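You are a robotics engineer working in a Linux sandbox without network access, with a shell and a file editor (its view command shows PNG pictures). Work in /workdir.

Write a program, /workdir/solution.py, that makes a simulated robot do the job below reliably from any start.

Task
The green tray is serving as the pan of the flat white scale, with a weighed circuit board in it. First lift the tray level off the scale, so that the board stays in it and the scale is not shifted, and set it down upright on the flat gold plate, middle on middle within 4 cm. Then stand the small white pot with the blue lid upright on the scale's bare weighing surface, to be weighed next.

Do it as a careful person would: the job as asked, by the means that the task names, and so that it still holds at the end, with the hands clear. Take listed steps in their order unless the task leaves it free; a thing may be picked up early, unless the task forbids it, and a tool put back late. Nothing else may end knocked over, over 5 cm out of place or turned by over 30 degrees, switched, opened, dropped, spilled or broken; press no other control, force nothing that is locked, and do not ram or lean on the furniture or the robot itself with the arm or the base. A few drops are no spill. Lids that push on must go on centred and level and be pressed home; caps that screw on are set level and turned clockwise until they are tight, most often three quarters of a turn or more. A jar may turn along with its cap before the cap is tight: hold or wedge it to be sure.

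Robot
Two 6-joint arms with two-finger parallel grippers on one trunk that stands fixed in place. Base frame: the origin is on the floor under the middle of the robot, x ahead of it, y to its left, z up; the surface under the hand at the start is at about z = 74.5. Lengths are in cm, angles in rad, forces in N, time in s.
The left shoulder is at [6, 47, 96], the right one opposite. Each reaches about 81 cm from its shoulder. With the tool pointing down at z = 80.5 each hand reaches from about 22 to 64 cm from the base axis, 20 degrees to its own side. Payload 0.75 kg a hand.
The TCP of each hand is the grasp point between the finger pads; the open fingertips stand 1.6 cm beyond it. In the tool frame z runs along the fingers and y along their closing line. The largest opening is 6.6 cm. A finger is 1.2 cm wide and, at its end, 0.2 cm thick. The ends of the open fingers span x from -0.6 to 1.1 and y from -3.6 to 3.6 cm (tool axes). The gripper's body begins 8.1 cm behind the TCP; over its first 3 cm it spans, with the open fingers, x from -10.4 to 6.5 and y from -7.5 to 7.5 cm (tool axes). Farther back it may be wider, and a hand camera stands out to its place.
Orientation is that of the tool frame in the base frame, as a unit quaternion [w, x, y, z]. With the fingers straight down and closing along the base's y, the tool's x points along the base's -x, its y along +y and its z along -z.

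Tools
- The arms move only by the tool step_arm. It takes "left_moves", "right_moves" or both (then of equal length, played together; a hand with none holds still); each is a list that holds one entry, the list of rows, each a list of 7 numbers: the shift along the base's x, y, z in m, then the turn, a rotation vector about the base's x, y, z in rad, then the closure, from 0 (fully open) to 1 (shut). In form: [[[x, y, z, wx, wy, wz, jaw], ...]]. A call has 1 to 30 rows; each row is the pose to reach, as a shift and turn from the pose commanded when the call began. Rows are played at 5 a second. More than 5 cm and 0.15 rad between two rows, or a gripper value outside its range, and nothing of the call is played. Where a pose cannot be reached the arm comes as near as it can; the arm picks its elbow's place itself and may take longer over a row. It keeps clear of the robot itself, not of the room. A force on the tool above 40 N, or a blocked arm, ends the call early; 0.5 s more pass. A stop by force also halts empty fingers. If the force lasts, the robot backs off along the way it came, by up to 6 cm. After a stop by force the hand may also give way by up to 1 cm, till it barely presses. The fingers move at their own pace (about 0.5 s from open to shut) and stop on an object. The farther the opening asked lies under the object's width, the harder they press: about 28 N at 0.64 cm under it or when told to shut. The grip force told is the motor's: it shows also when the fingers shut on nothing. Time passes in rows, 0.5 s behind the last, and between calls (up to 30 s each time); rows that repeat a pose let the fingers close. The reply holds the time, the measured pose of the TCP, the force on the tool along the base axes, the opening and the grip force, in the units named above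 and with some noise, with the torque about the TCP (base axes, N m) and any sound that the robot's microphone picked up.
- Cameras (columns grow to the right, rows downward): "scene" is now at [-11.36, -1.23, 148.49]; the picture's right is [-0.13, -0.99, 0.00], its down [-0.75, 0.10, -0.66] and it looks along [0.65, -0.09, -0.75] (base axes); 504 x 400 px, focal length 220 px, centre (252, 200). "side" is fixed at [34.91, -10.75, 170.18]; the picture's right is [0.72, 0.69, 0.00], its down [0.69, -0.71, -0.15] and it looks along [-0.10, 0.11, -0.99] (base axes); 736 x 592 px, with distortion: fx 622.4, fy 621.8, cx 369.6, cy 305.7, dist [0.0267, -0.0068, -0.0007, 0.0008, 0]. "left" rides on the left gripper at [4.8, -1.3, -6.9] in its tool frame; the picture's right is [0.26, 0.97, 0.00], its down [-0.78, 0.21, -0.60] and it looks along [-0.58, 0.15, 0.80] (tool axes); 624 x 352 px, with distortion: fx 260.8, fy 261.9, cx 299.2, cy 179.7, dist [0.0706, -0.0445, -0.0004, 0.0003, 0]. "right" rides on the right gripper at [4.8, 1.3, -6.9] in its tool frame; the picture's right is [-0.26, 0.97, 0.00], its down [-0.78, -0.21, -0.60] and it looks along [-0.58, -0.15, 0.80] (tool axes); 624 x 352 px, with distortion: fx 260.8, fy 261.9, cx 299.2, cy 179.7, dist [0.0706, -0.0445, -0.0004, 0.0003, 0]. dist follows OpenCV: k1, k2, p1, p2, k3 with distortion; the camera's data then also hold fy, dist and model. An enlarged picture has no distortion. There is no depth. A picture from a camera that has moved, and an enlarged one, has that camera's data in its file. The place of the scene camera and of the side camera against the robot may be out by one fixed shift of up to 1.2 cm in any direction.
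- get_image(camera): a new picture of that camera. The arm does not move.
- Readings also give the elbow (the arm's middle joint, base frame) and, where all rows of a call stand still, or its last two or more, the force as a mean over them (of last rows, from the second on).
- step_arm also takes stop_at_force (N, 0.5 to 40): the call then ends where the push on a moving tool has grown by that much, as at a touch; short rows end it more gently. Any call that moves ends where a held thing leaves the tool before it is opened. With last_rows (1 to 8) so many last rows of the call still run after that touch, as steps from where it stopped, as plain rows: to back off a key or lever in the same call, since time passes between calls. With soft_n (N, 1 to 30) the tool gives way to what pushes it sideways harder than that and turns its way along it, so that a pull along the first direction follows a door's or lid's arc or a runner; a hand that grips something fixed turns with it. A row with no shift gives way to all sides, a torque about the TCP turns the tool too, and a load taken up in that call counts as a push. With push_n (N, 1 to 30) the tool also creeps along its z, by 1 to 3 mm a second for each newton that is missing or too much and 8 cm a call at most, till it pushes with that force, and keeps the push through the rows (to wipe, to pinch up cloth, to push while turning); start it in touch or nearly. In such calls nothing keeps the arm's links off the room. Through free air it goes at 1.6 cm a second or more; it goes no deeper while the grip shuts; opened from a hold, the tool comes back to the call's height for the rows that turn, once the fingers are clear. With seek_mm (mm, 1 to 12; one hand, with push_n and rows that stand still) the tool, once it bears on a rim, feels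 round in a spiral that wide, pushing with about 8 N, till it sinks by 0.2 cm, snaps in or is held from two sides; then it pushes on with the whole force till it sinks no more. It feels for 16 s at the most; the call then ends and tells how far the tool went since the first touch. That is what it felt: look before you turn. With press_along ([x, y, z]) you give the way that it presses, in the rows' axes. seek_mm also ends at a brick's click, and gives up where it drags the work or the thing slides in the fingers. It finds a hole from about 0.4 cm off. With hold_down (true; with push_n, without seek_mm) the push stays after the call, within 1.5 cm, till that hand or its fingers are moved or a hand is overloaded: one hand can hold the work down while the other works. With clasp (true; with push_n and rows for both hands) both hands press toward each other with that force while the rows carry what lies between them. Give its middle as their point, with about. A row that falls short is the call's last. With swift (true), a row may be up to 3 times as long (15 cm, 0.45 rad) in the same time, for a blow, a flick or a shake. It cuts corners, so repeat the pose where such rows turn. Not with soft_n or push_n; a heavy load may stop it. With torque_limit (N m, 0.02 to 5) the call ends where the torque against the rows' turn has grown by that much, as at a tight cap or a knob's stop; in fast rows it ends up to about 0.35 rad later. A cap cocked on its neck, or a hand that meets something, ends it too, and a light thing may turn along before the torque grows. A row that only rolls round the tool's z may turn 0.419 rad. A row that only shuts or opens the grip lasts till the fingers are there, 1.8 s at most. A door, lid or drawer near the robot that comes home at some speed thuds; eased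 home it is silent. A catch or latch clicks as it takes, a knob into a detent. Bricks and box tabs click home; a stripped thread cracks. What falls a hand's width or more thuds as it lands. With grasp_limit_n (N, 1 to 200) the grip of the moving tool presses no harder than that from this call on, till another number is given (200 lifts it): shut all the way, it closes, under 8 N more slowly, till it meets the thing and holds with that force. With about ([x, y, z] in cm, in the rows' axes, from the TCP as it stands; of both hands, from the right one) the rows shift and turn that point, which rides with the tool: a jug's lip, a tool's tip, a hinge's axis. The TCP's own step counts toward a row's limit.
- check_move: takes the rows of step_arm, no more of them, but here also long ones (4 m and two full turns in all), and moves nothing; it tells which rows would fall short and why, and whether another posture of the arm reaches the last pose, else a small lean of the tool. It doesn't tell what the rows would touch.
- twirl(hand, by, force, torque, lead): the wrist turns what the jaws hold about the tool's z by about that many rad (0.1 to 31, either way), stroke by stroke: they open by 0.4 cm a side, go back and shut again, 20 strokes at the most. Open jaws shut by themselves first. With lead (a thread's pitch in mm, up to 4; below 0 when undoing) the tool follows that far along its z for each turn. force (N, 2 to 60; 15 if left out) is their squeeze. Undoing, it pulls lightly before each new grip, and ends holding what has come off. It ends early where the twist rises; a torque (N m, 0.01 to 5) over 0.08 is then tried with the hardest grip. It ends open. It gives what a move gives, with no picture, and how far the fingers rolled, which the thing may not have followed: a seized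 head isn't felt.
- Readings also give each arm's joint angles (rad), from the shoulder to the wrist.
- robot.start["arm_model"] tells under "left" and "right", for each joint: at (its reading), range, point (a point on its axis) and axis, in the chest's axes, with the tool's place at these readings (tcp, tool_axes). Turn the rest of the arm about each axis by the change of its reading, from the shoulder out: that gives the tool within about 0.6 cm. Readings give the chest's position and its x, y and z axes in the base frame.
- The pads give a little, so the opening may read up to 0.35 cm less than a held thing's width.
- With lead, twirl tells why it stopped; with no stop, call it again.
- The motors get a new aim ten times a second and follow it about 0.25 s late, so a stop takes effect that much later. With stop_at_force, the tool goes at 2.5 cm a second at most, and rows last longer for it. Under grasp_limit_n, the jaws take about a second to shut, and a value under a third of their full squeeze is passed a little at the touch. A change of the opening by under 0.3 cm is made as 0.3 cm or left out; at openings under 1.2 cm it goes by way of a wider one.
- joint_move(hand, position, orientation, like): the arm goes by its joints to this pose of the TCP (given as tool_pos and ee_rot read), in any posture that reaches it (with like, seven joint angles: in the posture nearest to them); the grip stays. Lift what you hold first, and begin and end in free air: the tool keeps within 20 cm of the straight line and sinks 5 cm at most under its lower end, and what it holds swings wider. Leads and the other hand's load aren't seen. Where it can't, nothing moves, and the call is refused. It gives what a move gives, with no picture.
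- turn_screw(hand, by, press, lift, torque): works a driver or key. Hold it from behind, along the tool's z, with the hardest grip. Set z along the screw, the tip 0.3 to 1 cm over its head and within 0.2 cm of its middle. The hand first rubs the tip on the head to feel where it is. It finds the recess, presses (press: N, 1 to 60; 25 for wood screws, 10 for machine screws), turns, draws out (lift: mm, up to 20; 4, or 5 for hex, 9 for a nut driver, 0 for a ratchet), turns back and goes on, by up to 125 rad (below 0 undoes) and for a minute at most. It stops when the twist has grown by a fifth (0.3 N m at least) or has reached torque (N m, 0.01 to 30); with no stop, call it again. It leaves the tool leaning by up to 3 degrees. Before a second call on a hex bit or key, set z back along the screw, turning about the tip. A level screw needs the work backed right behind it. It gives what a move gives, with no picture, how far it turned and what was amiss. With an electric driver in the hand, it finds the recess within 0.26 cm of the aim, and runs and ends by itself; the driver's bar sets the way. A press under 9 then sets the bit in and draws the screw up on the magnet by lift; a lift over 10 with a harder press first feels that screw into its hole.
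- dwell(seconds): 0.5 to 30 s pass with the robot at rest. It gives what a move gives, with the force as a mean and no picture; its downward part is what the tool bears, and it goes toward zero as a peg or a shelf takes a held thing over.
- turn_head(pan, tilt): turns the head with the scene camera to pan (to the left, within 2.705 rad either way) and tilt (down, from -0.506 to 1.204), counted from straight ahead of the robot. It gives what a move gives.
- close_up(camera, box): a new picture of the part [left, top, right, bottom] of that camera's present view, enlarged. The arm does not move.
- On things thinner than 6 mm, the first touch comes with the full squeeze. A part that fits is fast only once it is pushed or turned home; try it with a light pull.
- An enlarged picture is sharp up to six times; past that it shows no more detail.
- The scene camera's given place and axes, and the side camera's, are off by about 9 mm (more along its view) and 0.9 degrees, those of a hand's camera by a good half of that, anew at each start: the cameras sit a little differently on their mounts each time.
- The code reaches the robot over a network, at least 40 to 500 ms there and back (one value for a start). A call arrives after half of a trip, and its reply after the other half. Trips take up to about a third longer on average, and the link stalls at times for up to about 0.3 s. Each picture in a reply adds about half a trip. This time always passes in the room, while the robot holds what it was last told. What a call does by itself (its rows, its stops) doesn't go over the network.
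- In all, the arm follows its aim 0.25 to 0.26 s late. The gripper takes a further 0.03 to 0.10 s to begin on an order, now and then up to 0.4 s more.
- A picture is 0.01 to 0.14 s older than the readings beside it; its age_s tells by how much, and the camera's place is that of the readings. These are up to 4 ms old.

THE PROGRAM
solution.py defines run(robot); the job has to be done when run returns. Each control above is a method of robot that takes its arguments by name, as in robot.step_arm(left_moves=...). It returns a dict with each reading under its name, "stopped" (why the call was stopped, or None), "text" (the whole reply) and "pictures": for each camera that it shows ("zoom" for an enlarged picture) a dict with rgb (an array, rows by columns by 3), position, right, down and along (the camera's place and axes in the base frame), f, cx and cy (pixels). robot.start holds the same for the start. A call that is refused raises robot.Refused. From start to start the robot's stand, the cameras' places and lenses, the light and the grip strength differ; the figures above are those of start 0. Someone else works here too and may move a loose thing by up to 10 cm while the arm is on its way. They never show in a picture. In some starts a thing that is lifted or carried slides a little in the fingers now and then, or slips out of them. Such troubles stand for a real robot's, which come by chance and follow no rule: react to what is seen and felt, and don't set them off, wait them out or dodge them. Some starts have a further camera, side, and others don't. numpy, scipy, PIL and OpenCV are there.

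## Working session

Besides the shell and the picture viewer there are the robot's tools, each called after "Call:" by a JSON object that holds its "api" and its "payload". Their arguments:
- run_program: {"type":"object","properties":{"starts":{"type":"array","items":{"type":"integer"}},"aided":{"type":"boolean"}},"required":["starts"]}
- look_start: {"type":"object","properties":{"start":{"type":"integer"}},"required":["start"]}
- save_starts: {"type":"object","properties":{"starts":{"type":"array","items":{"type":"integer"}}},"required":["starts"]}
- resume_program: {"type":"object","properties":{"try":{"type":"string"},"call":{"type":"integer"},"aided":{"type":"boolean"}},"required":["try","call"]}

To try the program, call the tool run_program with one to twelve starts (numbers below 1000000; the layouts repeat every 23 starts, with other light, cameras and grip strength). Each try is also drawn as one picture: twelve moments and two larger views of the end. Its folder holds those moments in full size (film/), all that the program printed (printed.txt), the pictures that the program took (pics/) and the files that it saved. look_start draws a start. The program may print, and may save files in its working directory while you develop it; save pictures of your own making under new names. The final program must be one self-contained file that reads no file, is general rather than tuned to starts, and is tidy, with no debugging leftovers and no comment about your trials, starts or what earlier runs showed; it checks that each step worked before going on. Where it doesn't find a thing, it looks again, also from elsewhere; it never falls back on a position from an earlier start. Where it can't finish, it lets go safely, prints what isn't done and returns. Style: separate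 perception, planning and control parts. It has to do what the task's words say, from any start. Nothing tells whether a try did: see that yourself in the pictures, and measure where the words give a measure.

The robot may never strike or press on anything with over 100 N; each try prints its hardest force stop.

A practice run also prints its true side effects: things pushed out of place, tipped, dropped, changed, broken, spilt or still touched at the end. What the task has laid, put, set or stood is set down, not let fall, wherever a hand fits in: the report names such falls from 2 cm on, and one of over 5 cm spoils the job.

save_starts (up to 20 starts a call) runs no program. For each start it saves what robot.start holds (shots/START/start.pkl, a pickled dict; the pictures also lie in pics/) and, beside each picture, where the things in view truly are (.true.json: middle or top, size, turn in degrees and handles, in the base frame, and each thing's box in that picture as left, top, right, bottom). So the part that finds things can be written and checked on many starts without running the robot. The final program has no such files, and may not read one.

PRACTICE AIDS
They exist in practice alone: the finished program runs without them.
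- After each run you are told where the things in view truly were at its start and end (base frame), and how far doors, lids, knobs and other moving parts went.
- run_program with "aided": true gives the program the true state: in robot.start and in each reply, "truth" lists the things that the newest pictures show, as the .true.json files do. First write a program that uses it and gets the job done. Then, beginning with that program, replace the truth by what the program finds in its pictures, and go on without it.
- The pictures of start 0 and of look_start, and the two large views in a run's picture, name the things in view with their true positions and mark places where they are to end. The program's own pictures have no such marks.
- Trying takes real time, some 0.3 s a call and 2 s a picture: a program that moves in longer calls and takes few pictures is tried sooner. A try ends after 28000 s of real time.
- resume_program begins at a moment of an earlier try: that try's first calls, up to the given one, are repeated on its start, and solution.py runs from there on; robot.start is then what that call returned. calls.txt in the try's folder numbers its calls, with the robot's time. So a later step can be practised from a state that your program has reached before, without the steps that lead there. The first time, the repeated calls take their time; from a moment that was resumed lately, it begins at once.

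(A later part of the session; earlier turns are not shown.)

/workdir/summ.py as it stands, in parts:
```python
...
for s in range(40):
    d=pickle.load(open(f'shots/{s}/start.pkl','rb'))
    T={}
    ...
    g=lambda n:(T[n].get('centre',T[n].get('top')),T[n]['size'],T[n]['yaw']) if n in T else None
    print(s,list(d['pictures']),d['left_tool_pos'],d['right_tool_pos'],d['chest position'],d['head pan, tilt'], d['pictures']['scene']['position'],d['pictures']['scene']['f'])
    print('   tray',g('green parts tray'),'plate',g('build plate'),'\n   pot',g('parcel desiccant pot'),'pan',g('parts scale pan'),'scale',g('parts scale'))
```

```bash
cd /workdir; mkdir -p my; cat > mont.py <<'E'
import pickle,cv2,numpy as np,sys
def montage(ims,cols,w,h,name):
    rows=(len(ims)+cols-1)//cols
    M=np.zeros((rows*h,cols*w,3),np.uint8)
    for i,(t,im) in enumerate(ims):
        s=min(w/im.shape[1],h/im.shape[0])
        r=cv2.resize(im,(int(im.shape[1]*s),int(im.shape[0]*s)),interpolation=cv2.INTER_AREA if s<1 else cv2.INTER_CUBIC).copy()
        cv2.putText(r,str(t),(3,14),0,0.5,(255,0,255),1)
        M[i//cols*h:i//cols*h+r.shape[0],i%cols*w:i%cols*w+r.shape[1]]=r
    cv2.imwrite(name,M[...,::-1])
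if __name__=='__main__':
    D=[pickle.load(open(f'shots/{s}/start.pkl','rb')) for s in range(40)]
    for c in ['scene','side','left','right']:
        print(c,set(d['pictures'][c]['rgb'].shape for d in D), min(d['pictures'][c]['f'] for d in D), max(d['pictures'][c]['f'] for d in D))
    montage([(s,D[s]['pictures']['scene']['rgb']) for s in range(12)],4,480,380,'my/scene.png')
    montage([(s,D[s]['pictures']['side']['rgb']) for s in range(12)],4,480,380,'my/side.png')
    montage([(s,D[s]['pictures']['right']['rgb']) for s in range(20)],4,480,272,'my/right.png')
E
python3 mont.py
```

```text
scene {(400, 504, 3)} 188.4 260.3
side {(592, 736, 3)} 605.5 810.6
left {(352, 624, 3)} 260.8 260.8
right {(352, 624, 3)} 260.8 260.8
```

View /workdir/my/scene.png

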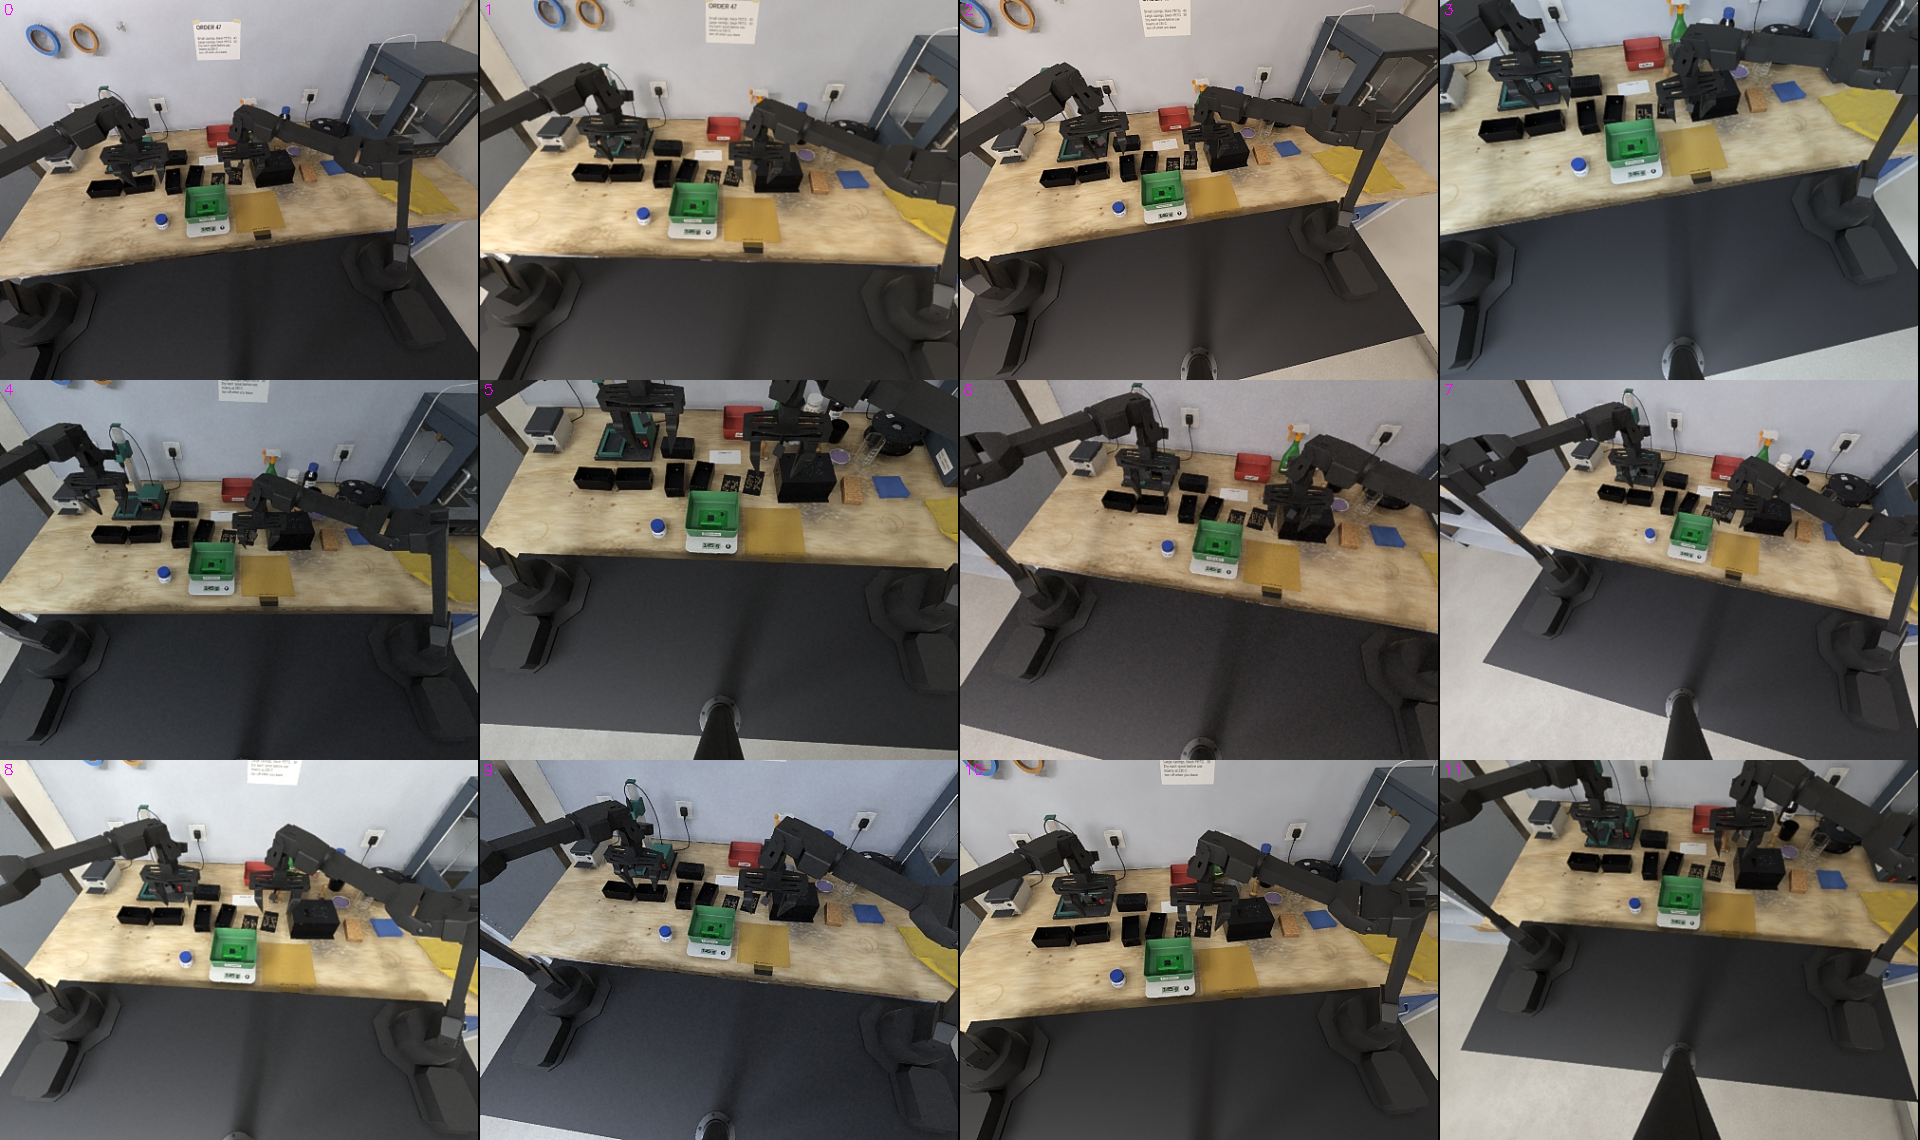

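View /workdir/my/side.png

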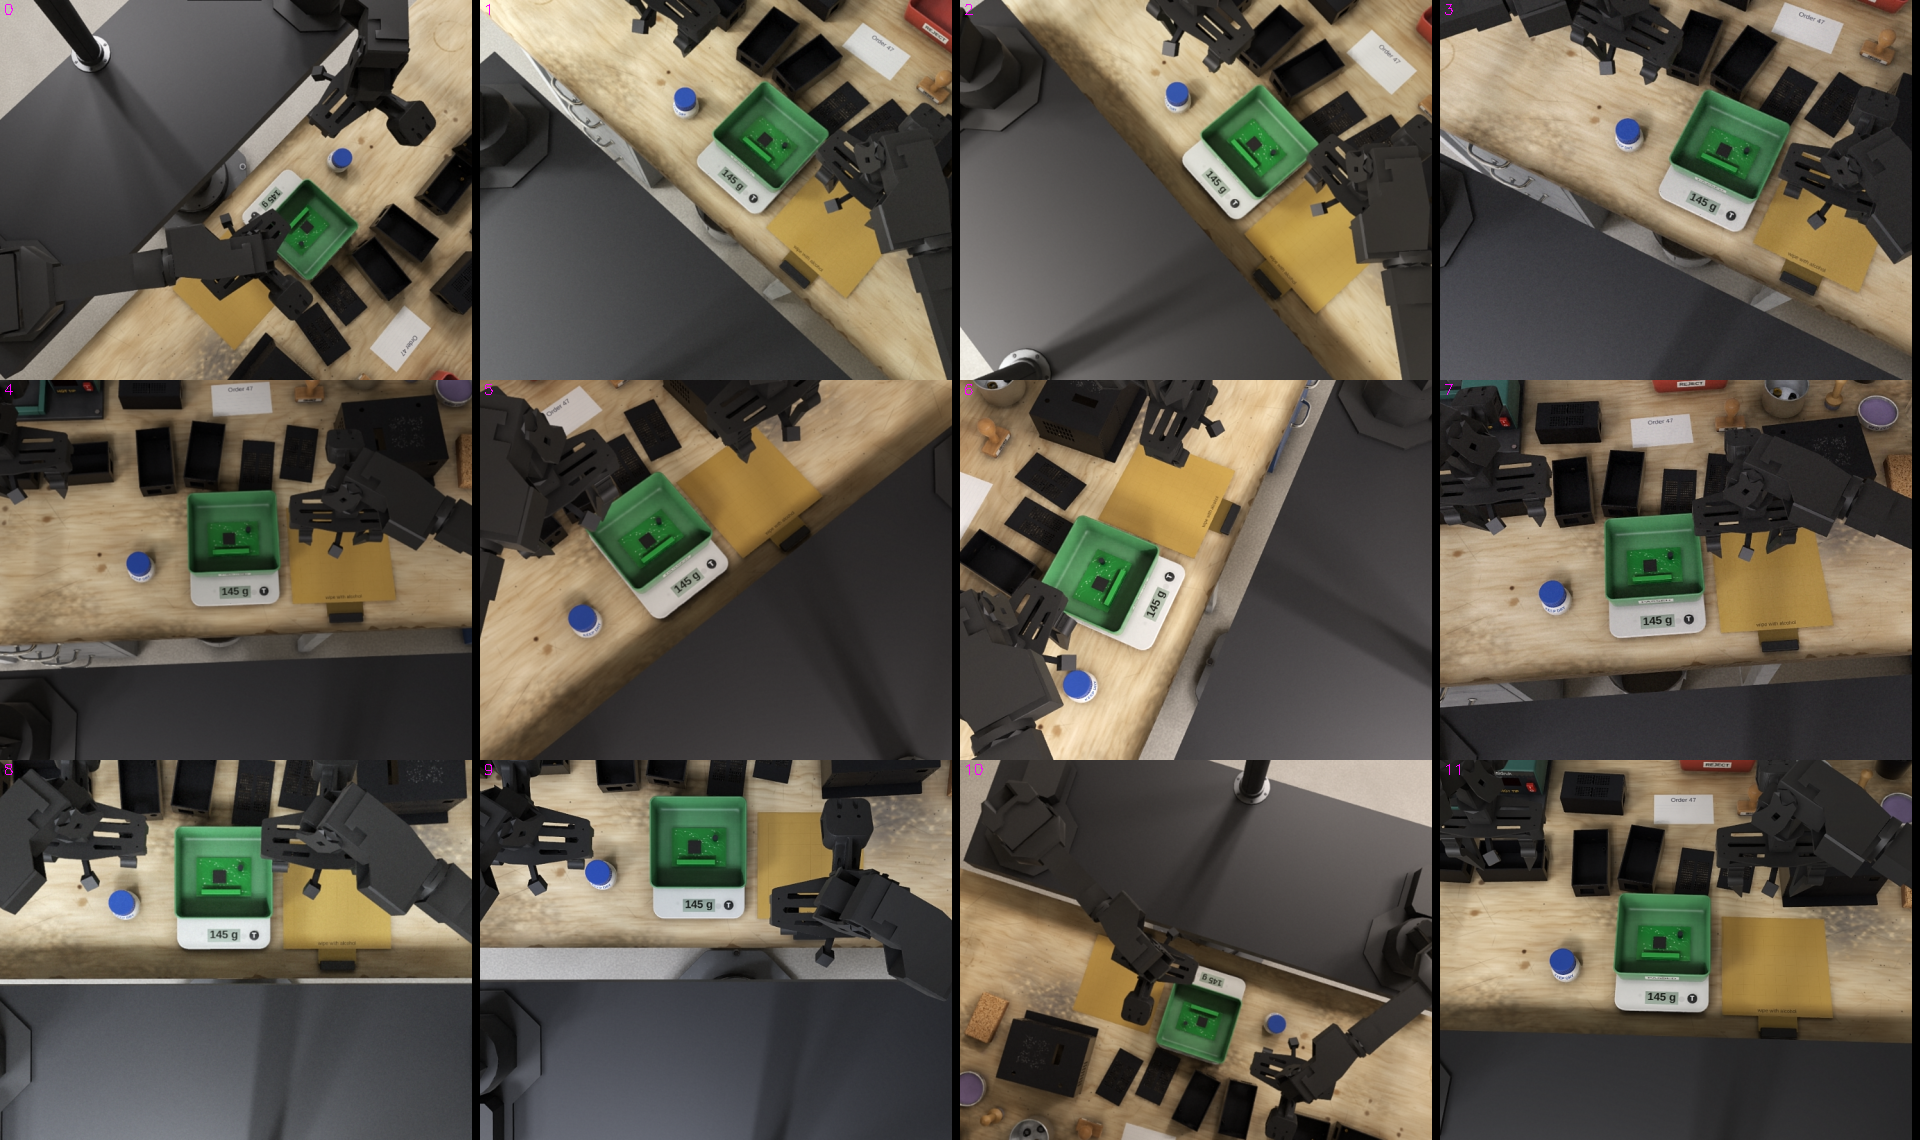

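View /workdir/my/right.png

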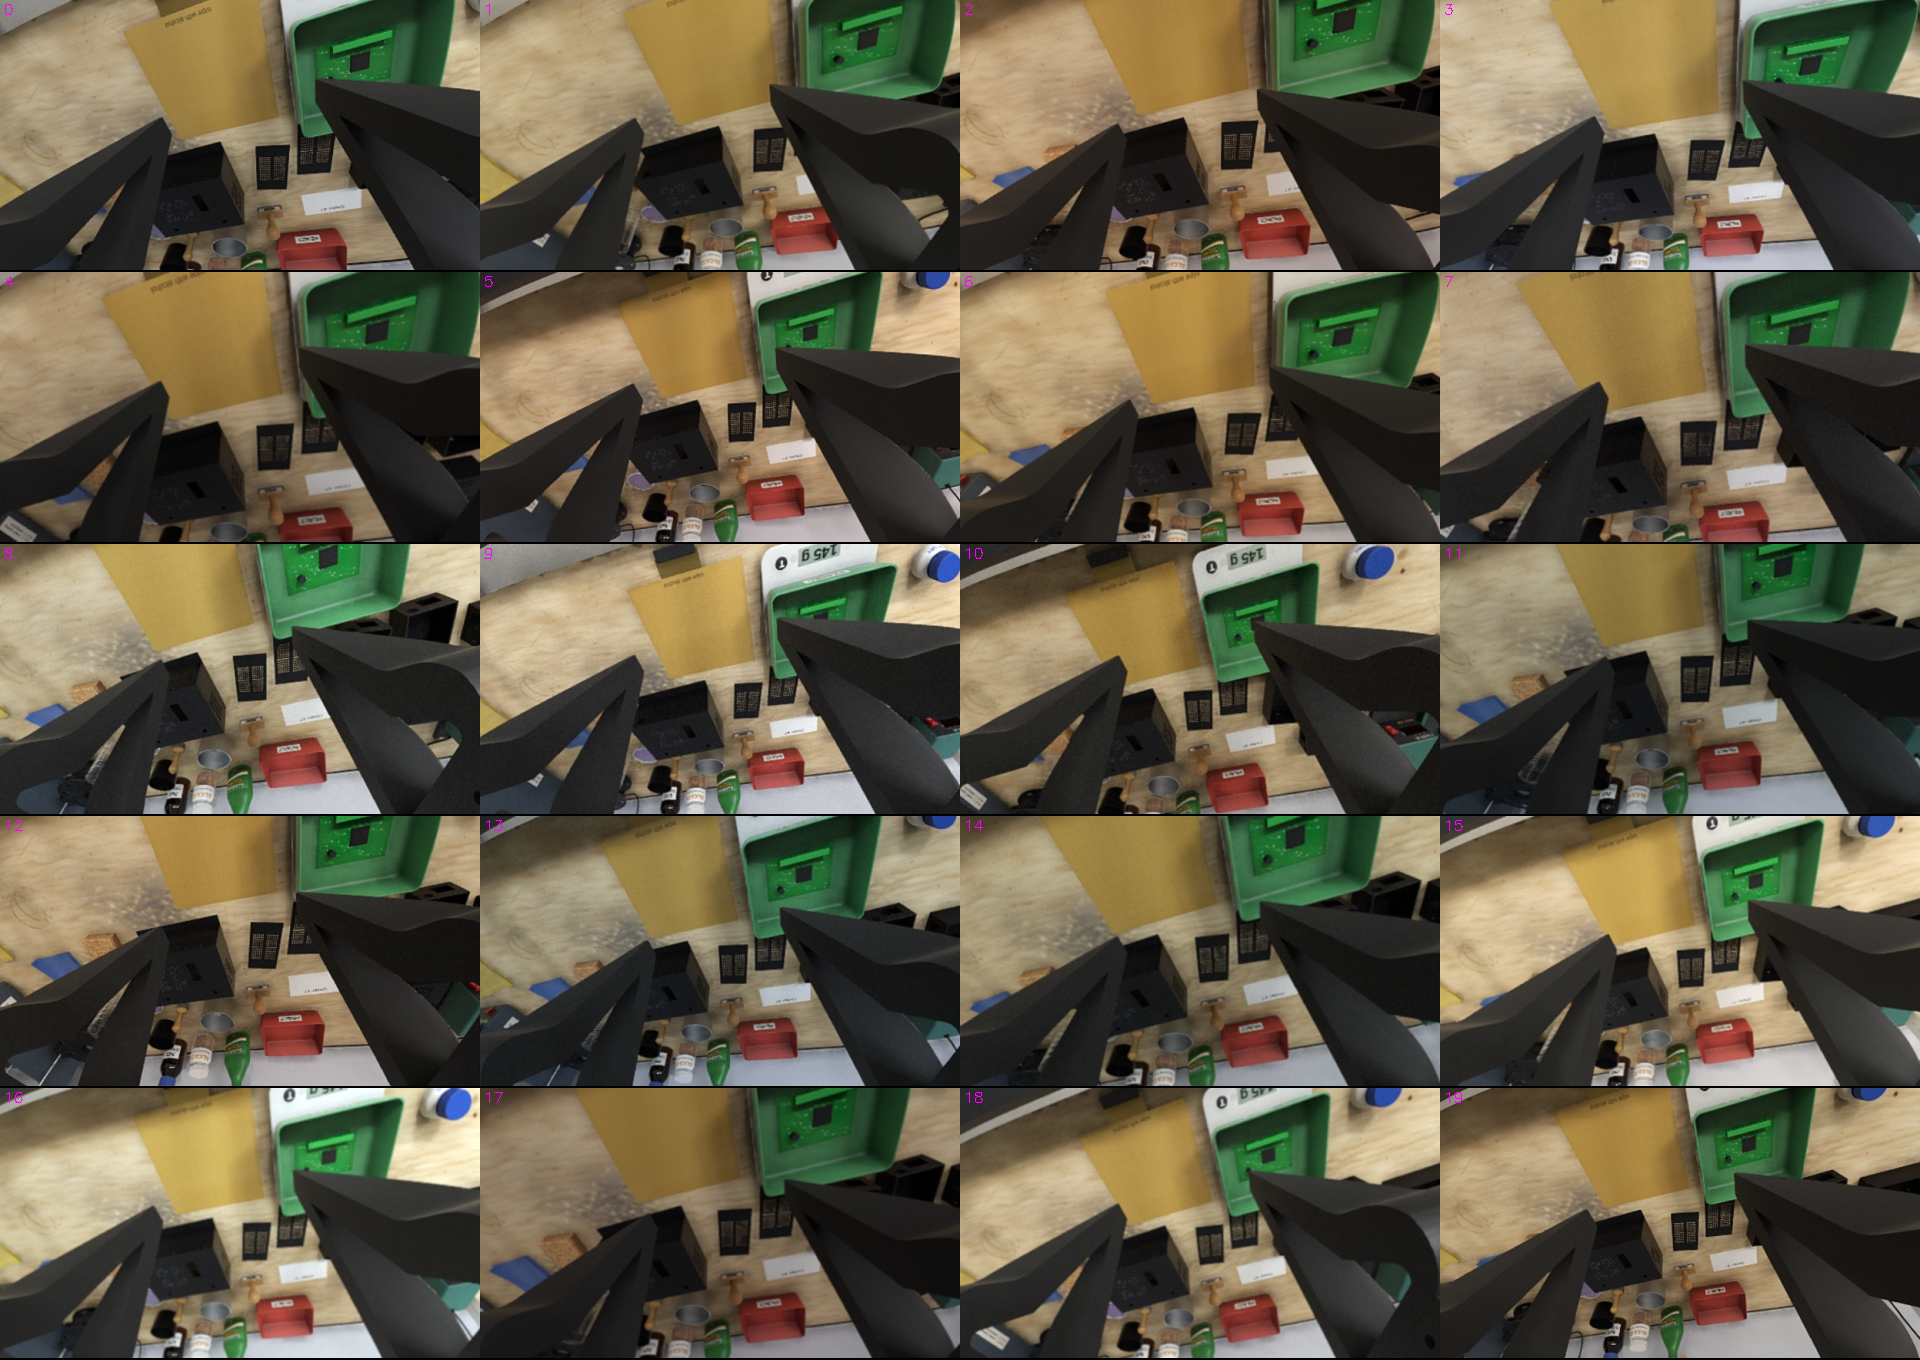

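```bash
cd /workdir; cat > solution.py <<'E'
import numpy as np, pickle
from scipy.spatial.transform import Rotation as Rot
DOWN=Rot.from_quat([0,1,0,0])
class A:
    def __init__(s,robot): s.r=robot; s.last=robot.start; s.jaw={'left':0,'right':0}; s.log=[]
    def pose(s,h):
        q=s.last[h+'_ee_rot']; return np.array(s.last[h+'_tool_pos']),Rot.from_quat([q[1],q[2],q[3],q[0]])
    def move(s,h,p=None,R=None,jaw=None,step=3.0,hold=1,**k):
        p0,R0=s.pose(h)
        d=np.zeros(3) if p is None else np.array(p)-p0
        w=np.zeros(3) if R is None else (R*R0.inv()).as_rotvec()
        if jaw is not None: s.jaw[h]=jaw
        n=int(max(1,np.ceil(np.linalg.norm(d)/step),np.ceil(np.linalg.norm(w)/0.12)))
        rows=[[*(d*i/n/100),*(w*i/n),s.jaw[h]] for i in range(1,n+1)]
        rows+=[rows[-1]]*hold
        s.last=s.r.step_arm(**{h+'_moves':[[[float(x) for x in r] for r in rows]]},**k)
        print('MOVE',h,p,k,list(s.last.get('pictures',{})),[x for x in s.last if x not in s.r.start]); print(s.last['text'])
    def pic(s,c,box=None):
        r=s.r.get_image(camera=c) if box is None else s.r.close_up(camera=c,box=box)
        s.log.append(r); print('PIC',c,r['text'][:300],list(r), {k:v['rgb'].shape for k,v in r['pictures'].items()})
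        for t in r.get('truth',{}).get('things',[]) if isinstance(r.get('truth'),dict) else r.get('truth',[]):
            if t['name'] in('green parts tray','parcel desiccant pot','parts scale'): print('   ',t)
        return r
def proj(c,p):
    d=np.array(p)-c['position']; return np.array([c['cx']+c['f']*(d@c['right'])/(d@c['along']),c['cy']+c['f']*(d@c['down'])/(d@c['along'])])
def run(robot):
    a=A(robot)
    tr=robot.start['truth']; print(type(tr))
    T={t['name']:t for t in (tr['things'] if isinstance(tr,dict) else tr)}
    tray=np.array(T['green parts tray']['centre']); pot=np.array(T['parcel desiccant pot']['centre']); plate=np.array(T['build plate']['centre'])+[2,0,0]
    u=proj(robot.start['pictures']['scene'],tray)
    box=[int(u[0]-42),int(u[1]-33),int(u[0]+42),int(u[1]+34)]
    big=[int(u[0]-90),int(u[1]-70),int(u[0]+100),int(u[1]+60)]
    a.pic('scene',box); a.pic('scene',big)
    g=tray+[0,-8.4,2.5]
    a.move('right',g+[-4,0,14],DOWN); a.pic('right')
    a.move('right',g+[0,0,6],DOWN); a.pic('right')
    a.move('right',g+[0,0,3],DOWN); a.pic('right')
    a.move('right',g+[0,0,-1.5],DOWN,step=1); a.pic('right'); a.pic('scene',box)
    a.move('right',jaw=1,hold=3); a.pic('right'); a.pic('scene',box)
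    p,_=a.pose('right')
    a.move('right',p+[0,0,4],step=1); a.pic('right'); a.pic('scene',box)
    p,_=a.pose('right')
    a.move('right',p+[*(plate-tray)[:2],0],step=2); a.pic('right'); a.pic('scene',big)
    p,_=a.pose('right')
    a.move('right',p+[0,0,-7],step=0.5,stop_at_force=6); a.pic('right'); a.pic('scene',big)
    a.move('right',jaw=0.5,hold=3); a.pic('scene',big)
    p,_=a.pose('right')
    a.move('right',p+[0,0,15]); a.pic('scene',box)
    a.move('left',pot+[-3,0,15],DOWN); a.pic('left')
    a.move('left',pot+[0,0,8],DOWN); a.pic('left')
    a.move('left',pot+[0,0,5.5],DOWN); a.pic('left')
    u=proj(robot.start['pictures']['scene'],pot)
    a.pic('scene',[int(u[0]-42),int(u[1]-43),int(u[0]+42),int(u[1]+24)])
    pickle.dump(a.log,open('log.pkl','wb'))
E
```

```text
(no output)
```

Call:
{"api": "run_program", "payload": {"starts": [0], "aided": true}}

```text
start 0: the program ran to its end; ended at 29 s after 34 calls; force stops 0; side effects: none; picture: runs/003_start0/film.png
truly, at the start (base frame, cm): green parts tray middle [42.0, 5.0, 78.8], turned -90.0 degrees; build plate middle [37.0, -16.0, 74.8], turned -90.0 degrees; parcel desiccant pot middle [37.0, 23.0, 76.9], turned -90.0 degrees; parts scale pan top [41.8, 5.0, 76.3], turned -90.0 degrees; parts scale middle [40.0, 5.0, 75.4], turned -90.0 degrees; parts scale tare button middle [31.4, -0.5, 76.4], slid to -0.0 (shut 0.0, open 0.2); circuit board middle [42.0, 5.0, 77.4], turned -90.0 degrees; desiccant pot lid middle [37.0, 23.0, 78.9], turned -90.0 degrees; vented lid middle [58.0, -0.5, 74.7], turned -97.0 degrees; vented lid middle [61.0, -9.5, 74.7], turned -101.0 degrees; rough large casing middle [60.1, -27.1, 78.5], turned 93.0 degrees; small casing middle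 [60.0, 10.0, 76.8], turned -99.0 degrees; small casing middle [59.0, 20.0, 76.8], turned -86.0 degrees
truly, at the end (base frame, cm): green parts tray middle [39.1, -17.4, 77.2], turned -93.0 degrees; build plate middle [37.0, -16.0, 74.8], turned -90.0 degrees; parcel desiccant pot middle [37.0, 23.0, 76.9], turned -90.0 degrees; parts scale pan top [41.8, 5.0, 76.3], turned -90.0 degrees; parts scale middle [40.0, 5.0, 75.4], turned -90.0 degrees; desiccant pot lid middle [37.0, 23.0, 78.9], turned -90.0 degrees; circuit board middle [39.0, -16.8, 75.8], turned -92.0 degrees; small casing middle [59.0, 20.0, 76.8], turned -86.0 degrees; parts scale tare button middle [31.4, -0.5, 76.4], slid to -0.0 (shut 0.0, open 0.2); prepared casing middle [59.0, 35.5, 76.8], turned 3.0 degrees; small casing middle [60.0, 10.0, 76.8], turned -99.0 degrees; rough large casing middle [60.1, -27.1, 78.5], turned 93.0 degrees; vented lid middle [58.0, -0.5, 74.7], turned -97.0 degrees; sanding block middle [57.0, -45.0, 76.0], turned -5.0 degrees; vented lid middle [61.0, -9.5, 74.7], turned -101.0 degrees; prepared casing middle [58.5, 50.5, 76.8], turned -2.0 degrees
truly, parts that move: parts scale tare button slides from 0 (shut) to 2 (open) mm: -0 at the start, -0 to -0 on the way, -0 at the end
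5]
PIC left taken ['stopped', 'text', 'taken', 'truth', 'pictures'] {'left': (352, 624, 3)}
    {'name': 'green parts tray', 'centre': [39.1, -17.4, 77.2], 'size': [17.0, 16.0, 5.0], 'yaw': -93.0, 'tilt': 1, 'foot_top_z': [74.6, 79.8]}
    {'name': 'parcel desiccant pot', 'centre': [37.0, 23.0, 76.9], 'size': [5.2, 5.2, 4.8], 'yaw': -90.0, 'tilt': 0, 'foot_top_z': [74.5, 79.3]}
    {'name': 'parts scale', 'centre': [40.0, 5.0, 75.4], 'size': [17.0, 22.0, 1.8], 'yaw': -90.0, 'tilt': 0, 'foot_top_z': [74.5, 76.3]}
MOVE left [37.  23.  82.4] {} [] ["left joints allow a turn about the tool's z of"]
clock: 28.0
left_tool_pos: [37.28, 22.79, 82.49]
left_ee_rot: [0.002, 0.003, 1.0, -0.002]
left_force: [1.1, -2.1, 5.7]
left_wrist_torque: [0.2, 0.26, 0.06]
left_width: 6.6
left_finger_force: 0.1
left_joint angles: [0.658, 0.374, 0.0, 1.897, 0.002, 0.867, 0.653]
left_elbow: [19.01, 36.9, 121.8]
right_tool_pos: [38.95, -24.46, 96.2]
right_ee_rot: [-0.013, -0.003, 1.0, -0.006]
right_force: [2.9, 0.4, -6.1]
right_wrist_torque: [0.19, -0.29, 0.05]
right_width: 3.33
right_finger_force: 0.1
right_joint angles: [0.599, 0.194, 0.0, 1.651, 0.005, 1.326, 0.588]
right_elbow: [15.62, -40.4, 124.3]
left joints allow a turn about the tool's z of: [3.665, -2.269]
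chest position: [-0.0, 0.0, 95.98]
chest axes: [[1.0, 0.0, 0.0], [0.0, 1.0, 0.0], [0.0, 0.0, 1.0]]
head pan, tilt: [-0.131, 0.855]
PIC left taken ['stopped', 'text', 'taken', 'truth', 'pictures'] {'left': (352, 624, 3)}
    {'name': 'green parts tray', 'centre': [39.1, -17.4, 77.2], 'size': [17.0, 16.0, 5.0], 'yaw': -93.0, 'tilt': 1, 'foot_top_z': [74.6, 79.8]}
    {'name': 'parcel desiccant pot', 'centre': [37.0, 23.0, 76.9], 'size': [5.2, 5.2, 4.8], 'yaw': -90.0, 'tilt': 0, 'foot_top_z': [74.5, 79.3]}
    {'name': 'parts scale', 'centre': [40.0, 5.0, 75.4], 'size': [17.0, 22.0, 1.8], 'yaw': -90.0, 'tilt': 0, 'foot_top_z': [74.5, 76.3]}
PIC scene 5.97 times; it has an f, cx and cy of its own ['stopped', 'text', '5.97 times; it has an f, cx and cy of its own', 'truth', 'pictures'] {'zoom': (400, 504, 3)}
    {'name': 'green parts tray', 'centre': [39.1, -17.4, 77.2], 'size': [17.0, 16.0, 5.0], 'yaw': -93.0, 'tilt': 1, 'foot_top_z': [74.6, 79.8]}
    {'name': 'parcel desiccant pot', 'centre': [37.0, 23.0, 76.9], 'size': [5.2, 5.2, 4.8], 'yaw': -90.0, 'tilt': 0, 'foot_top_z': [74.5, 79.3]}
    {'name': 'parts scale', 'centre': [40.0, 5.0, 75.4], 'size': [17.0, 22.0, 1.8], 'yaw': -90.0, 'tilt': 0, 'foot_top_z': [74.5, 76.3]}
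```

```bash
cd /workdir; ls -R runs/003_start0 | head -80; cat runs/003_start0/calls.txt | cut -c1-150; grep -E "MOVE|PIC|clock|right_(tool|ee|force|wrist|width|finger)|green" runs/003_start0/printed.txt | cut -c1-200 | head -120
```

```text
runs/003_start0:
calls.txt
film
film.png
log.pkl
pics
printed.txt
solution.py

runs/003_start0/film:
00_0s.png
01_5s.png
02_5s.png
03_10s.png
04_10s.png
05_16s.png
06_16s.png
07_23s.png
08_23s.png
09_28s.png
10_28s.png
11_29s.png

runs/003_start0/pics:
000_left.json
000_left.png
000_right.json
000_right.png
000_scene.json
000_scene.png
000_side.json
000_side.png
001_zoom.json
001_zoom.png
002_zoom.json
002_zoom.png
004_right.json
004_right.png
006_right.json
006_right.png
009_right.json
009_right.png
011_right.json
011_right.png
012_zoom.json
012_zoom.png
014_right.json
014_right.png
015_zoom.json
015_zoom.png
018_right.json
018_right.png
019_zoom.json
019_zoom.png
022_right.json
022_right.png
023_zoom.json
023_zoom.png
025_right.json
025_right.png
026_zoom.json
026_zoom.png
028_zoom.json
028_zoom.png
031_zoom.json
031_zoom.png
033_left.json
033_left.png
035_left.json
035_left.png
038_left.json
038_left.png
039_zoom.json
039_zoom.png
1 0.1 s close_up
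2 0.4 s close_up
3 2.0 s step_arm
4 2.1 s get_image
5 3.9 s step_arm
6 4.1 s get_image
7 5.5 s step_arm
8 5.6 s get_image
9 7.6 s step_arm
10 7.8 s get_image
11 8.1 s close_up
12 10.0 s step_arm
13 10.2 s get_image
14 10.5 s close_up
15 12.2 s step_arm
16 12.4 s get_image
17 12.7 s close_up
18 15.9 s step_arm
19 16.0 s get_image
20 16.3 s close_up
21 18.2 s step_arm
22 18.4 s get_image
23 18.6 s close_up
24 20.4 s step_arm
25 20.6 s close_up
26 22.6 s step_arm
27 22.8 s close_up
28 24.9 s step_arm
29 25.1 s get_image
30 26.7 s step_arm
31 26.8 s get_image
32 28.0 s step_arm
33 28.2 s get_image
34 28.5 s close_up
PIC scene 5.97 times; it has an f, cx and cy of its own ['stopped', 'text', '5.97 times; it has an f, cx and cy of its own', 'truth', 'pictures'] {'zoom': (400, 504, 3)}
    {'name': 'green parts tray', 'centre': [42.0, 5.0, 78.8], 'size': [17.0, 16.0, 5.0], 'yaw': -90.0, 'tilt': 0, 'foot_top_z': [76.3, 81.3]}
PIC scene 2.65 times; it has an f, cx and cy of its own ['stopped', 'text', '2.65 times; it has an f, cx and cy of its own', 'truth', 'pictures'] {'zoom': (400, 504, 3)}
    {'name': 'green parts tray', 'centre': [42.0, 5.0, 78.8], 'size': [17.0, 16.0, 5.0], 'yaw': -90.0, 'tilt': 0, 'foot_top_z': [76.3, 81.3]}
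MOVE right [38.  -3.4 95.3] {} [] ["right joints allow a turn about the tool's z of"]
clock: 2.0
right_tool_pos: [37.92, -3.76, 95.63]
right_ee_rot: [0.002, -0.001, 1.0, 0.001]
right_force: [-15.4, -20.2, -5.6]
right_wrist_torque: [0.11, -0.01, 0.0]
right_width: 6.6
right_finger_force: 0.1
PIC right taken ['stopped', 'text', 'taken', 'truth', 'pictures'] {'right': (352, 624, 3)}
    {'name': 'green parts tray', 'centre': [42.0, 5.0, 78.8], 'size': [17.0, 16.0, 5.0], 'yaw': -90.0, 'tilt': 0, 'foot_top_z': [76.3, 81.3]}
MOVE right [42.  -3.4 87.3] {} [] ["right joints allow a turn about the tool's z of"]
clock: 3.9
right_tool_pos: [41.59, -3.39, 87.33]
right_ee_rot: [-0.001, -0.001, 1.0, -0.003]
right_force: [-15.9, -17.9, -0.9]
right_wrist_torque: [-0.43, 0.26, -0.06]
right_width: 6.6
right_finger_force: 0.1
PIC right taken ['stopped', 'text', 'taken', 'truth', 'pictures'] {'right': (352, 624, 3)}
    {'name': 'green parts tray', 'centre': [42.0, 5.0, 78.8], 'size': [17.0, 16.0, 5.0], 'yaw': -90.0, 'tilt': 0, 'foot_top_z': [76.3, 81.3]}
MOVE right [42.  -3.4 84.3] {} [] ["right joints allow a turn about the tool's z of"]
clock: 5.5
right_tool_pos: [42.27, -3.02, 84.57]
right_ee_rot: [0.003, 0.003, 1.0, 0.005]
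right_force: [3.8, 4.8, 6.1]
right_wrist_torque: [-0.41, 0.21, 0.04]
right_width: 6.6
right_finger_force: 0.0
PIC right taken ['stopped', 'text', 'taken', 'truth', 'pictures'] {'right': (352, 624, 3)}
    {'name': 'green parts tray', 'centre': [42.0, 5.0, 78.8], 'size': [17.0, 16.0, 5.0], 'yaw': -90.0, 'tilt': 0, 'foot_top_z': [76.3, 81.3]}
MOVE right [42.  -3.4 79.8] {} [] ["right joints allow a turn about the tool's z of"]
clock: 7.6
right_tool_pos: [41.91, -3.55, 79.62]
right_ee_rot: [-0.003, -0.002, 1.0, 0.003]
right_force: [3.7, 4.9, 3.9]
right_wrist_torque: [-0.3, 0.35, 0.0]
right_width: 6.6
right_finger_force: 0.1
PIC right taken ['stopped', 'text', 'taken', 'truth', 'pictures'] {'right': (352, 624, 3)}
    {'name': 'green parts tray', 'centre': [42.0, 5.0, 78.8], 'size': [17.0, 16.0, 5.0], 'yaw': -90.0, 'tilt': 0, 'foot_top_z': [76.3, 81.3]}
PIC scene 5.97 times; it has an f, cx and cy of its own ['stopped', 'text', '5.97 times; it has an f, cx and cy of its own', 'truth', 'pictures'] {'zoom': (400, 504, 3)}
    {'name': 'green parts tray', 'centre': [42.0, 5.0, 78.8], 'size': [17.0, 16.0, 5.0], 'yaw': -90.0, 'tilt': 0, 'foot_top_z': [76.3, 81.3]}
MOVE right None {} [] ['left_mean force', 'right_mean force', "right joints allow a turn about the tool's z of"]
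clock: 10.0
right_tool_pos: [41.89, -3.62, 79.54]
right_ee_rot: [-0.003, -0.004, 1.0, 0.001]
right_force: [-11.4, -14.1, 2.3]
right_wrist_torque: [0.55, -0.25, 0.01]
right_width: 0.32
right_finger_force: 28.2
PIC right taken ['stopped', 'text', 'taken', 'truth', 'pictures'] {'right': (352, 624, 3)}
    {'name': 'green parts tray', 'centre': [42.2, 3.6, 78.8], 'size': [17.0, 16.0, 5.0], 'yaw': -92.0, 'tilt': 0, 'foot_top_z': [76.3, 81.3]}
PIC scene 5.97 times; it has an f, cx and cy of its own ['stopped', 'text', '5.97 times; it has an f, cx and cy of its own', 'truth', 'pictures'] {'zoom': (400, 504, 3)}
    {'name': 'green parts tray', 'centre': [42.2, 3.6, 78.8], 'size': [17.0, 16.0, 5.0], 'yaw': -92.0, 'tilt': 0, 'foot_top_z': [76.3, 81.3]}
MOVE right [41.89 -3.62 83.54] {} [] ["right joints allow a turn about the tool's z of"]
clock: 12.2
right_tool_pos: [41.62, -3.98, 81.21]
right_ee_rot: [-0.015, -0.004, 1.0, -0.013]
right_force: [-2.8, -2.8, -7.7]
right_wrist_torque: [0.61, -0.34, 0.02]
right_width: 0.24
right_finger_force: 28.4
PIC right taken ['stopped', 'text', 'taken', 'truth', 'pictures'] {'right': (352, 624, 3)}
    {'name': 'green parts tray', 'centre': [41.8, 3.2, 79.7], 'size': [17.0, 16.0, 5.0], 'yaw': -91.0, 'tilt': 6, 'foot_top_z': [76.2, 83.1]}
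PIC scene 5.97 times; it has an f, cx and cy of its own ['stopped', 'text', '5.97 times; it has an f, cx and cy of its own', 'truth', 'pictures'] {'zoom': (400, 504, 3)}
    {'name': 'green parts tray', 'centre': [41.8, 3.2, 79.7], 'size': [17.0, 16.0, 5.0], 'yaw': -91.0, 'tilt': 6, 'foot_top_z': [76.2, 83.1]}
MOVE right [ 38.62 -24.98  81.21] {} [] ["right joints allow a turn about the tool's z of"]
clock: 15.9
right_tool_pos: [38.8, -24.63, 82.45]
right_ee_rot: [-0.016, -0.003, 1.0, -0.009]
right_force: [13.3, 9.4, -6.8]
right_wrist_torque: [-0.41, 0.37, 0.04]
right_width: 0.23
right_finger_force: 27.2
PIC right taken ['stopped', 'text', 'taken', 'truth', 'pictures'] {'right': (352, 624, 3)}
    {'name': 'green parts tray', 'centre': [39.0, -17.2, 80.7], 'size': [17.0, 16.0, 5.0], 'yaw': -92.0, 'tilt': 8, 'foot_top_z': [77.0, 84.4]}
PIC scene 2.65 times; it has an f, cx and cy of its own ['stopped', 'text', '2.65 times; it has an f, cx and cy of its own', 'truth', 'pictures'] {'zoom': (400, 504, 3)}
    {'name': 'green parts tray', 'centre': [39.0, -17.2, 80.7], 'size': [17.0, 16.0, 5.0], 'yaw': -92.0, 'tilt': 8, 'foot_top_z': [77.0, 84.4]}
MOVE right [ 38.8  -24.63  75.45] {'stop_at_force': 6} [] ["right joints allow a turn about the tool's z of", 'stopped in row 6 (right hand)']
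clock: 18.2
right_tool_pos: [38.88, -24.62, 81.73]
right_ee_rot: [-0.007, -0.003, 1.0, -0.003]
right_force: [-2.9, -1.2, -4.2]
right_wrist_torque: [0.08, -0.43, 0.01]
right_width: 0.23
right_finger_force: 28.1
PIC right taken ['stopped', 'text', 'taken', 'truth', 'pictures'] {'right': (352, 624, 3)}
    {'name': 'green parts tray', 'centre': [39.1, -17.1, 80.0], 'size': [17.0, 16.0, 5.0], 'yaw': -93.0, 'tilt': 7, 'foot_top_z': [76.4, 83.7]}
PIC scene 2.65 times; it has an f, cx and cy of its own ['stopped', 'text', '2.65 times; it has an f, cx and cy of its own', 'truth', 'pictures'] {'zoom': (400, 504, 3)}
    {'name': 'green parts tray', 'centre': [39.1, -17.1, 80.0], 'size': [17.0, 16.0, 5.0], 'yaw': -93.0, 'tilt': 7, 'foot_top_z': [76.4, 83.7]}
MOVE right None {} [] ['left_mean force', 'right_mean force', "right joints allow a turn about the tool's z of"]
clock: 20.4
right_tool_pos: [38.89, -24.61, 81.75]
right_ee_rot: [-0.007, -0.003, 1.0, -0.003]
right_force: [1.2, 0.4, -2.3]
right_wrist_torque: [0.07, -0.22, 0.03]
right_width: 3.33
right_finger_force: 0.1
PIC scene 2.65 times; it has an f, cx and cy of its own ['stopped', 'text', '2.65 times; it has an f, cx and cy of its own', 'truth', 'pictures'] {'zoom': (400, 504, 3)}
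    {'name': 'green parts tray', 'centre': [39.1, -17.4, 77.2], 'size': [17.0, 16.0, 5.0], 'yaw': -93.0, 'tilt': 1, 'foot_top_z': [74.6, 79.8]}
MOVE right [ 38.89 -24.61  96.75] {} [] ["right joints allow a turn about the tool's z of"]
clock: 22.6
right_tool_pos: [38.9, -24.49, 95.99]
right_ee_rot: [-0.015, -0.003, 1.0, -0.008]
right_force: [-0.2, 0.2, -10.0]
right_wrist_torque: [0.25, -0.38, -0.03]
right_width: 3.33
right_finger_force: 0.1
PIC scene 5.97 times; it has an f, cx and cy of its own ['stopped', 'text', '5.97 times; it has an f, cx and cy of its own', 'truth', 'pictures'] {'zoom': (400, 504, 3)}
    {'name': 'green parts tray', 'centre': [39.1, -17.4, 77.2], 'size': [17.0, 16.0, 5.0], 'yaw': -93.0, 'tilt': 1, 'foot_top_z': [74.6, 79.8]}
MOVE left [34.  23.  91.9] {} [] ["left joints allow a turn about the tool's z of"]
clock: 24.9
right_tool_pos: [38.93, -24.46, 96.08]
right_ee_rot: [-0.014, -0.003, 1.0, -0.007]
right_force: [2.4, 0.6, -7.6]
right_wrist_torque: [0.24, -0.35, 0.01]
```

View /workdir/runs/003_start0/film.png

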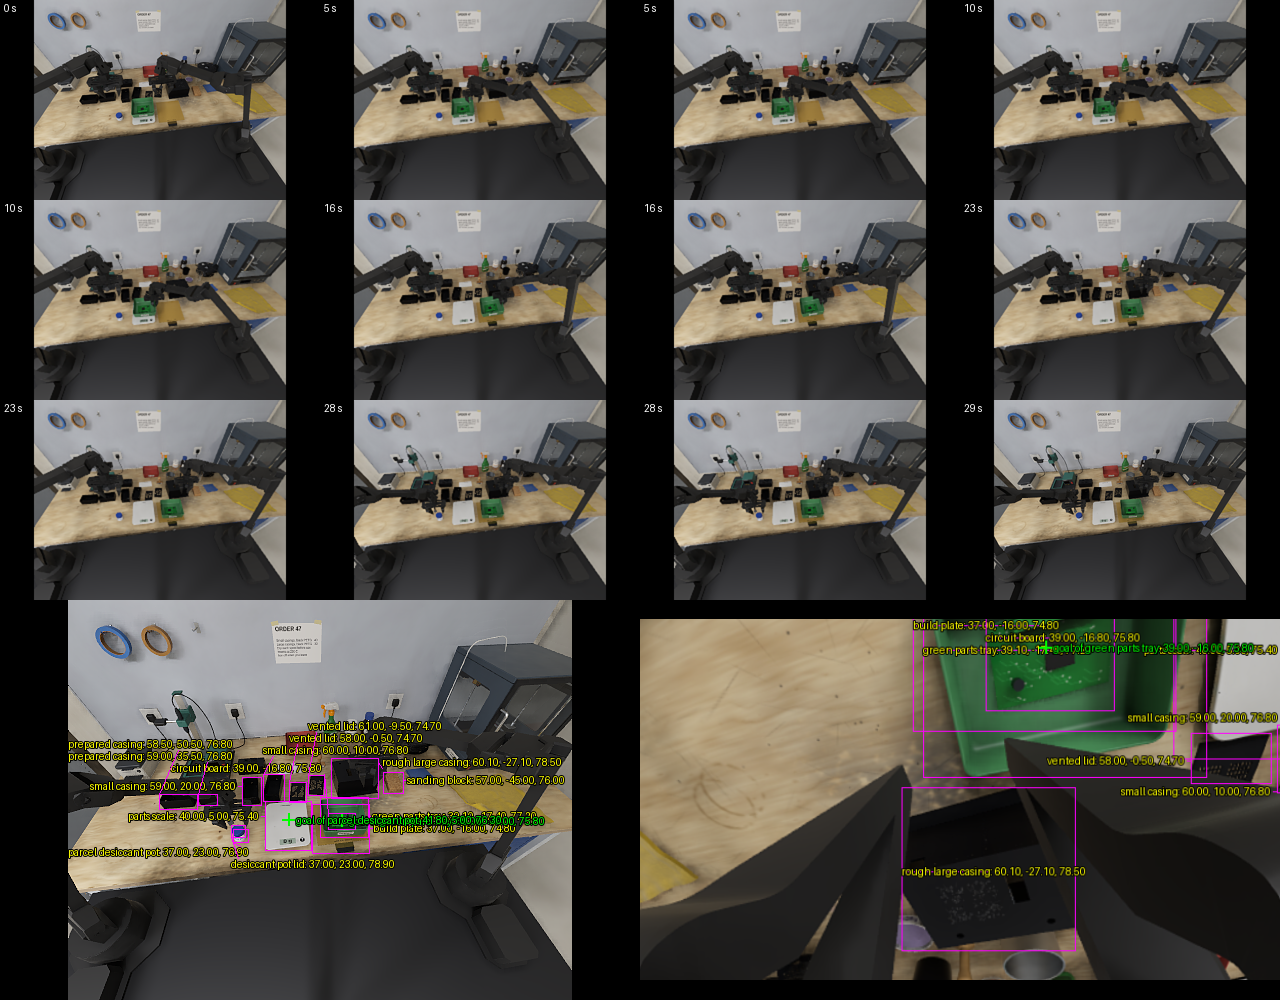

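```bash
cd /workdir; cat > show.py <<'E'
import sys,glob,cv2,os
from mont import montage
run=sys.argv[1]; pat=sys.argv[2]; cols=int(sys.argv[3]) if len(sys.argv)>3 else 3
fs=sorted(sum([glob.glob(f'{run}/pics/{p}.png') for p in pat.split(',')],[]))
ims=[(os.path.basename(f),cv2.imread(f)[...,::-1]) for f in fs]
w=max(i.shape[1] for _,i in ims);h=max(i.shape[0] for _,i in ims)
s=min(1,1900/(cols*w))
montage(ims,cols,int(w*s),int(h*s),sys.argv[4] if len(sys.argv)>4 else 'my/m.png')
E
python3 show.py runs/003_start0 '*zoom' 4 my/a.png; python3 show.py runs/003_start0 '00[1-9]_right,0[1-9]*_right,03*_left' 3 my/b.png
```

```text
(no output)
```

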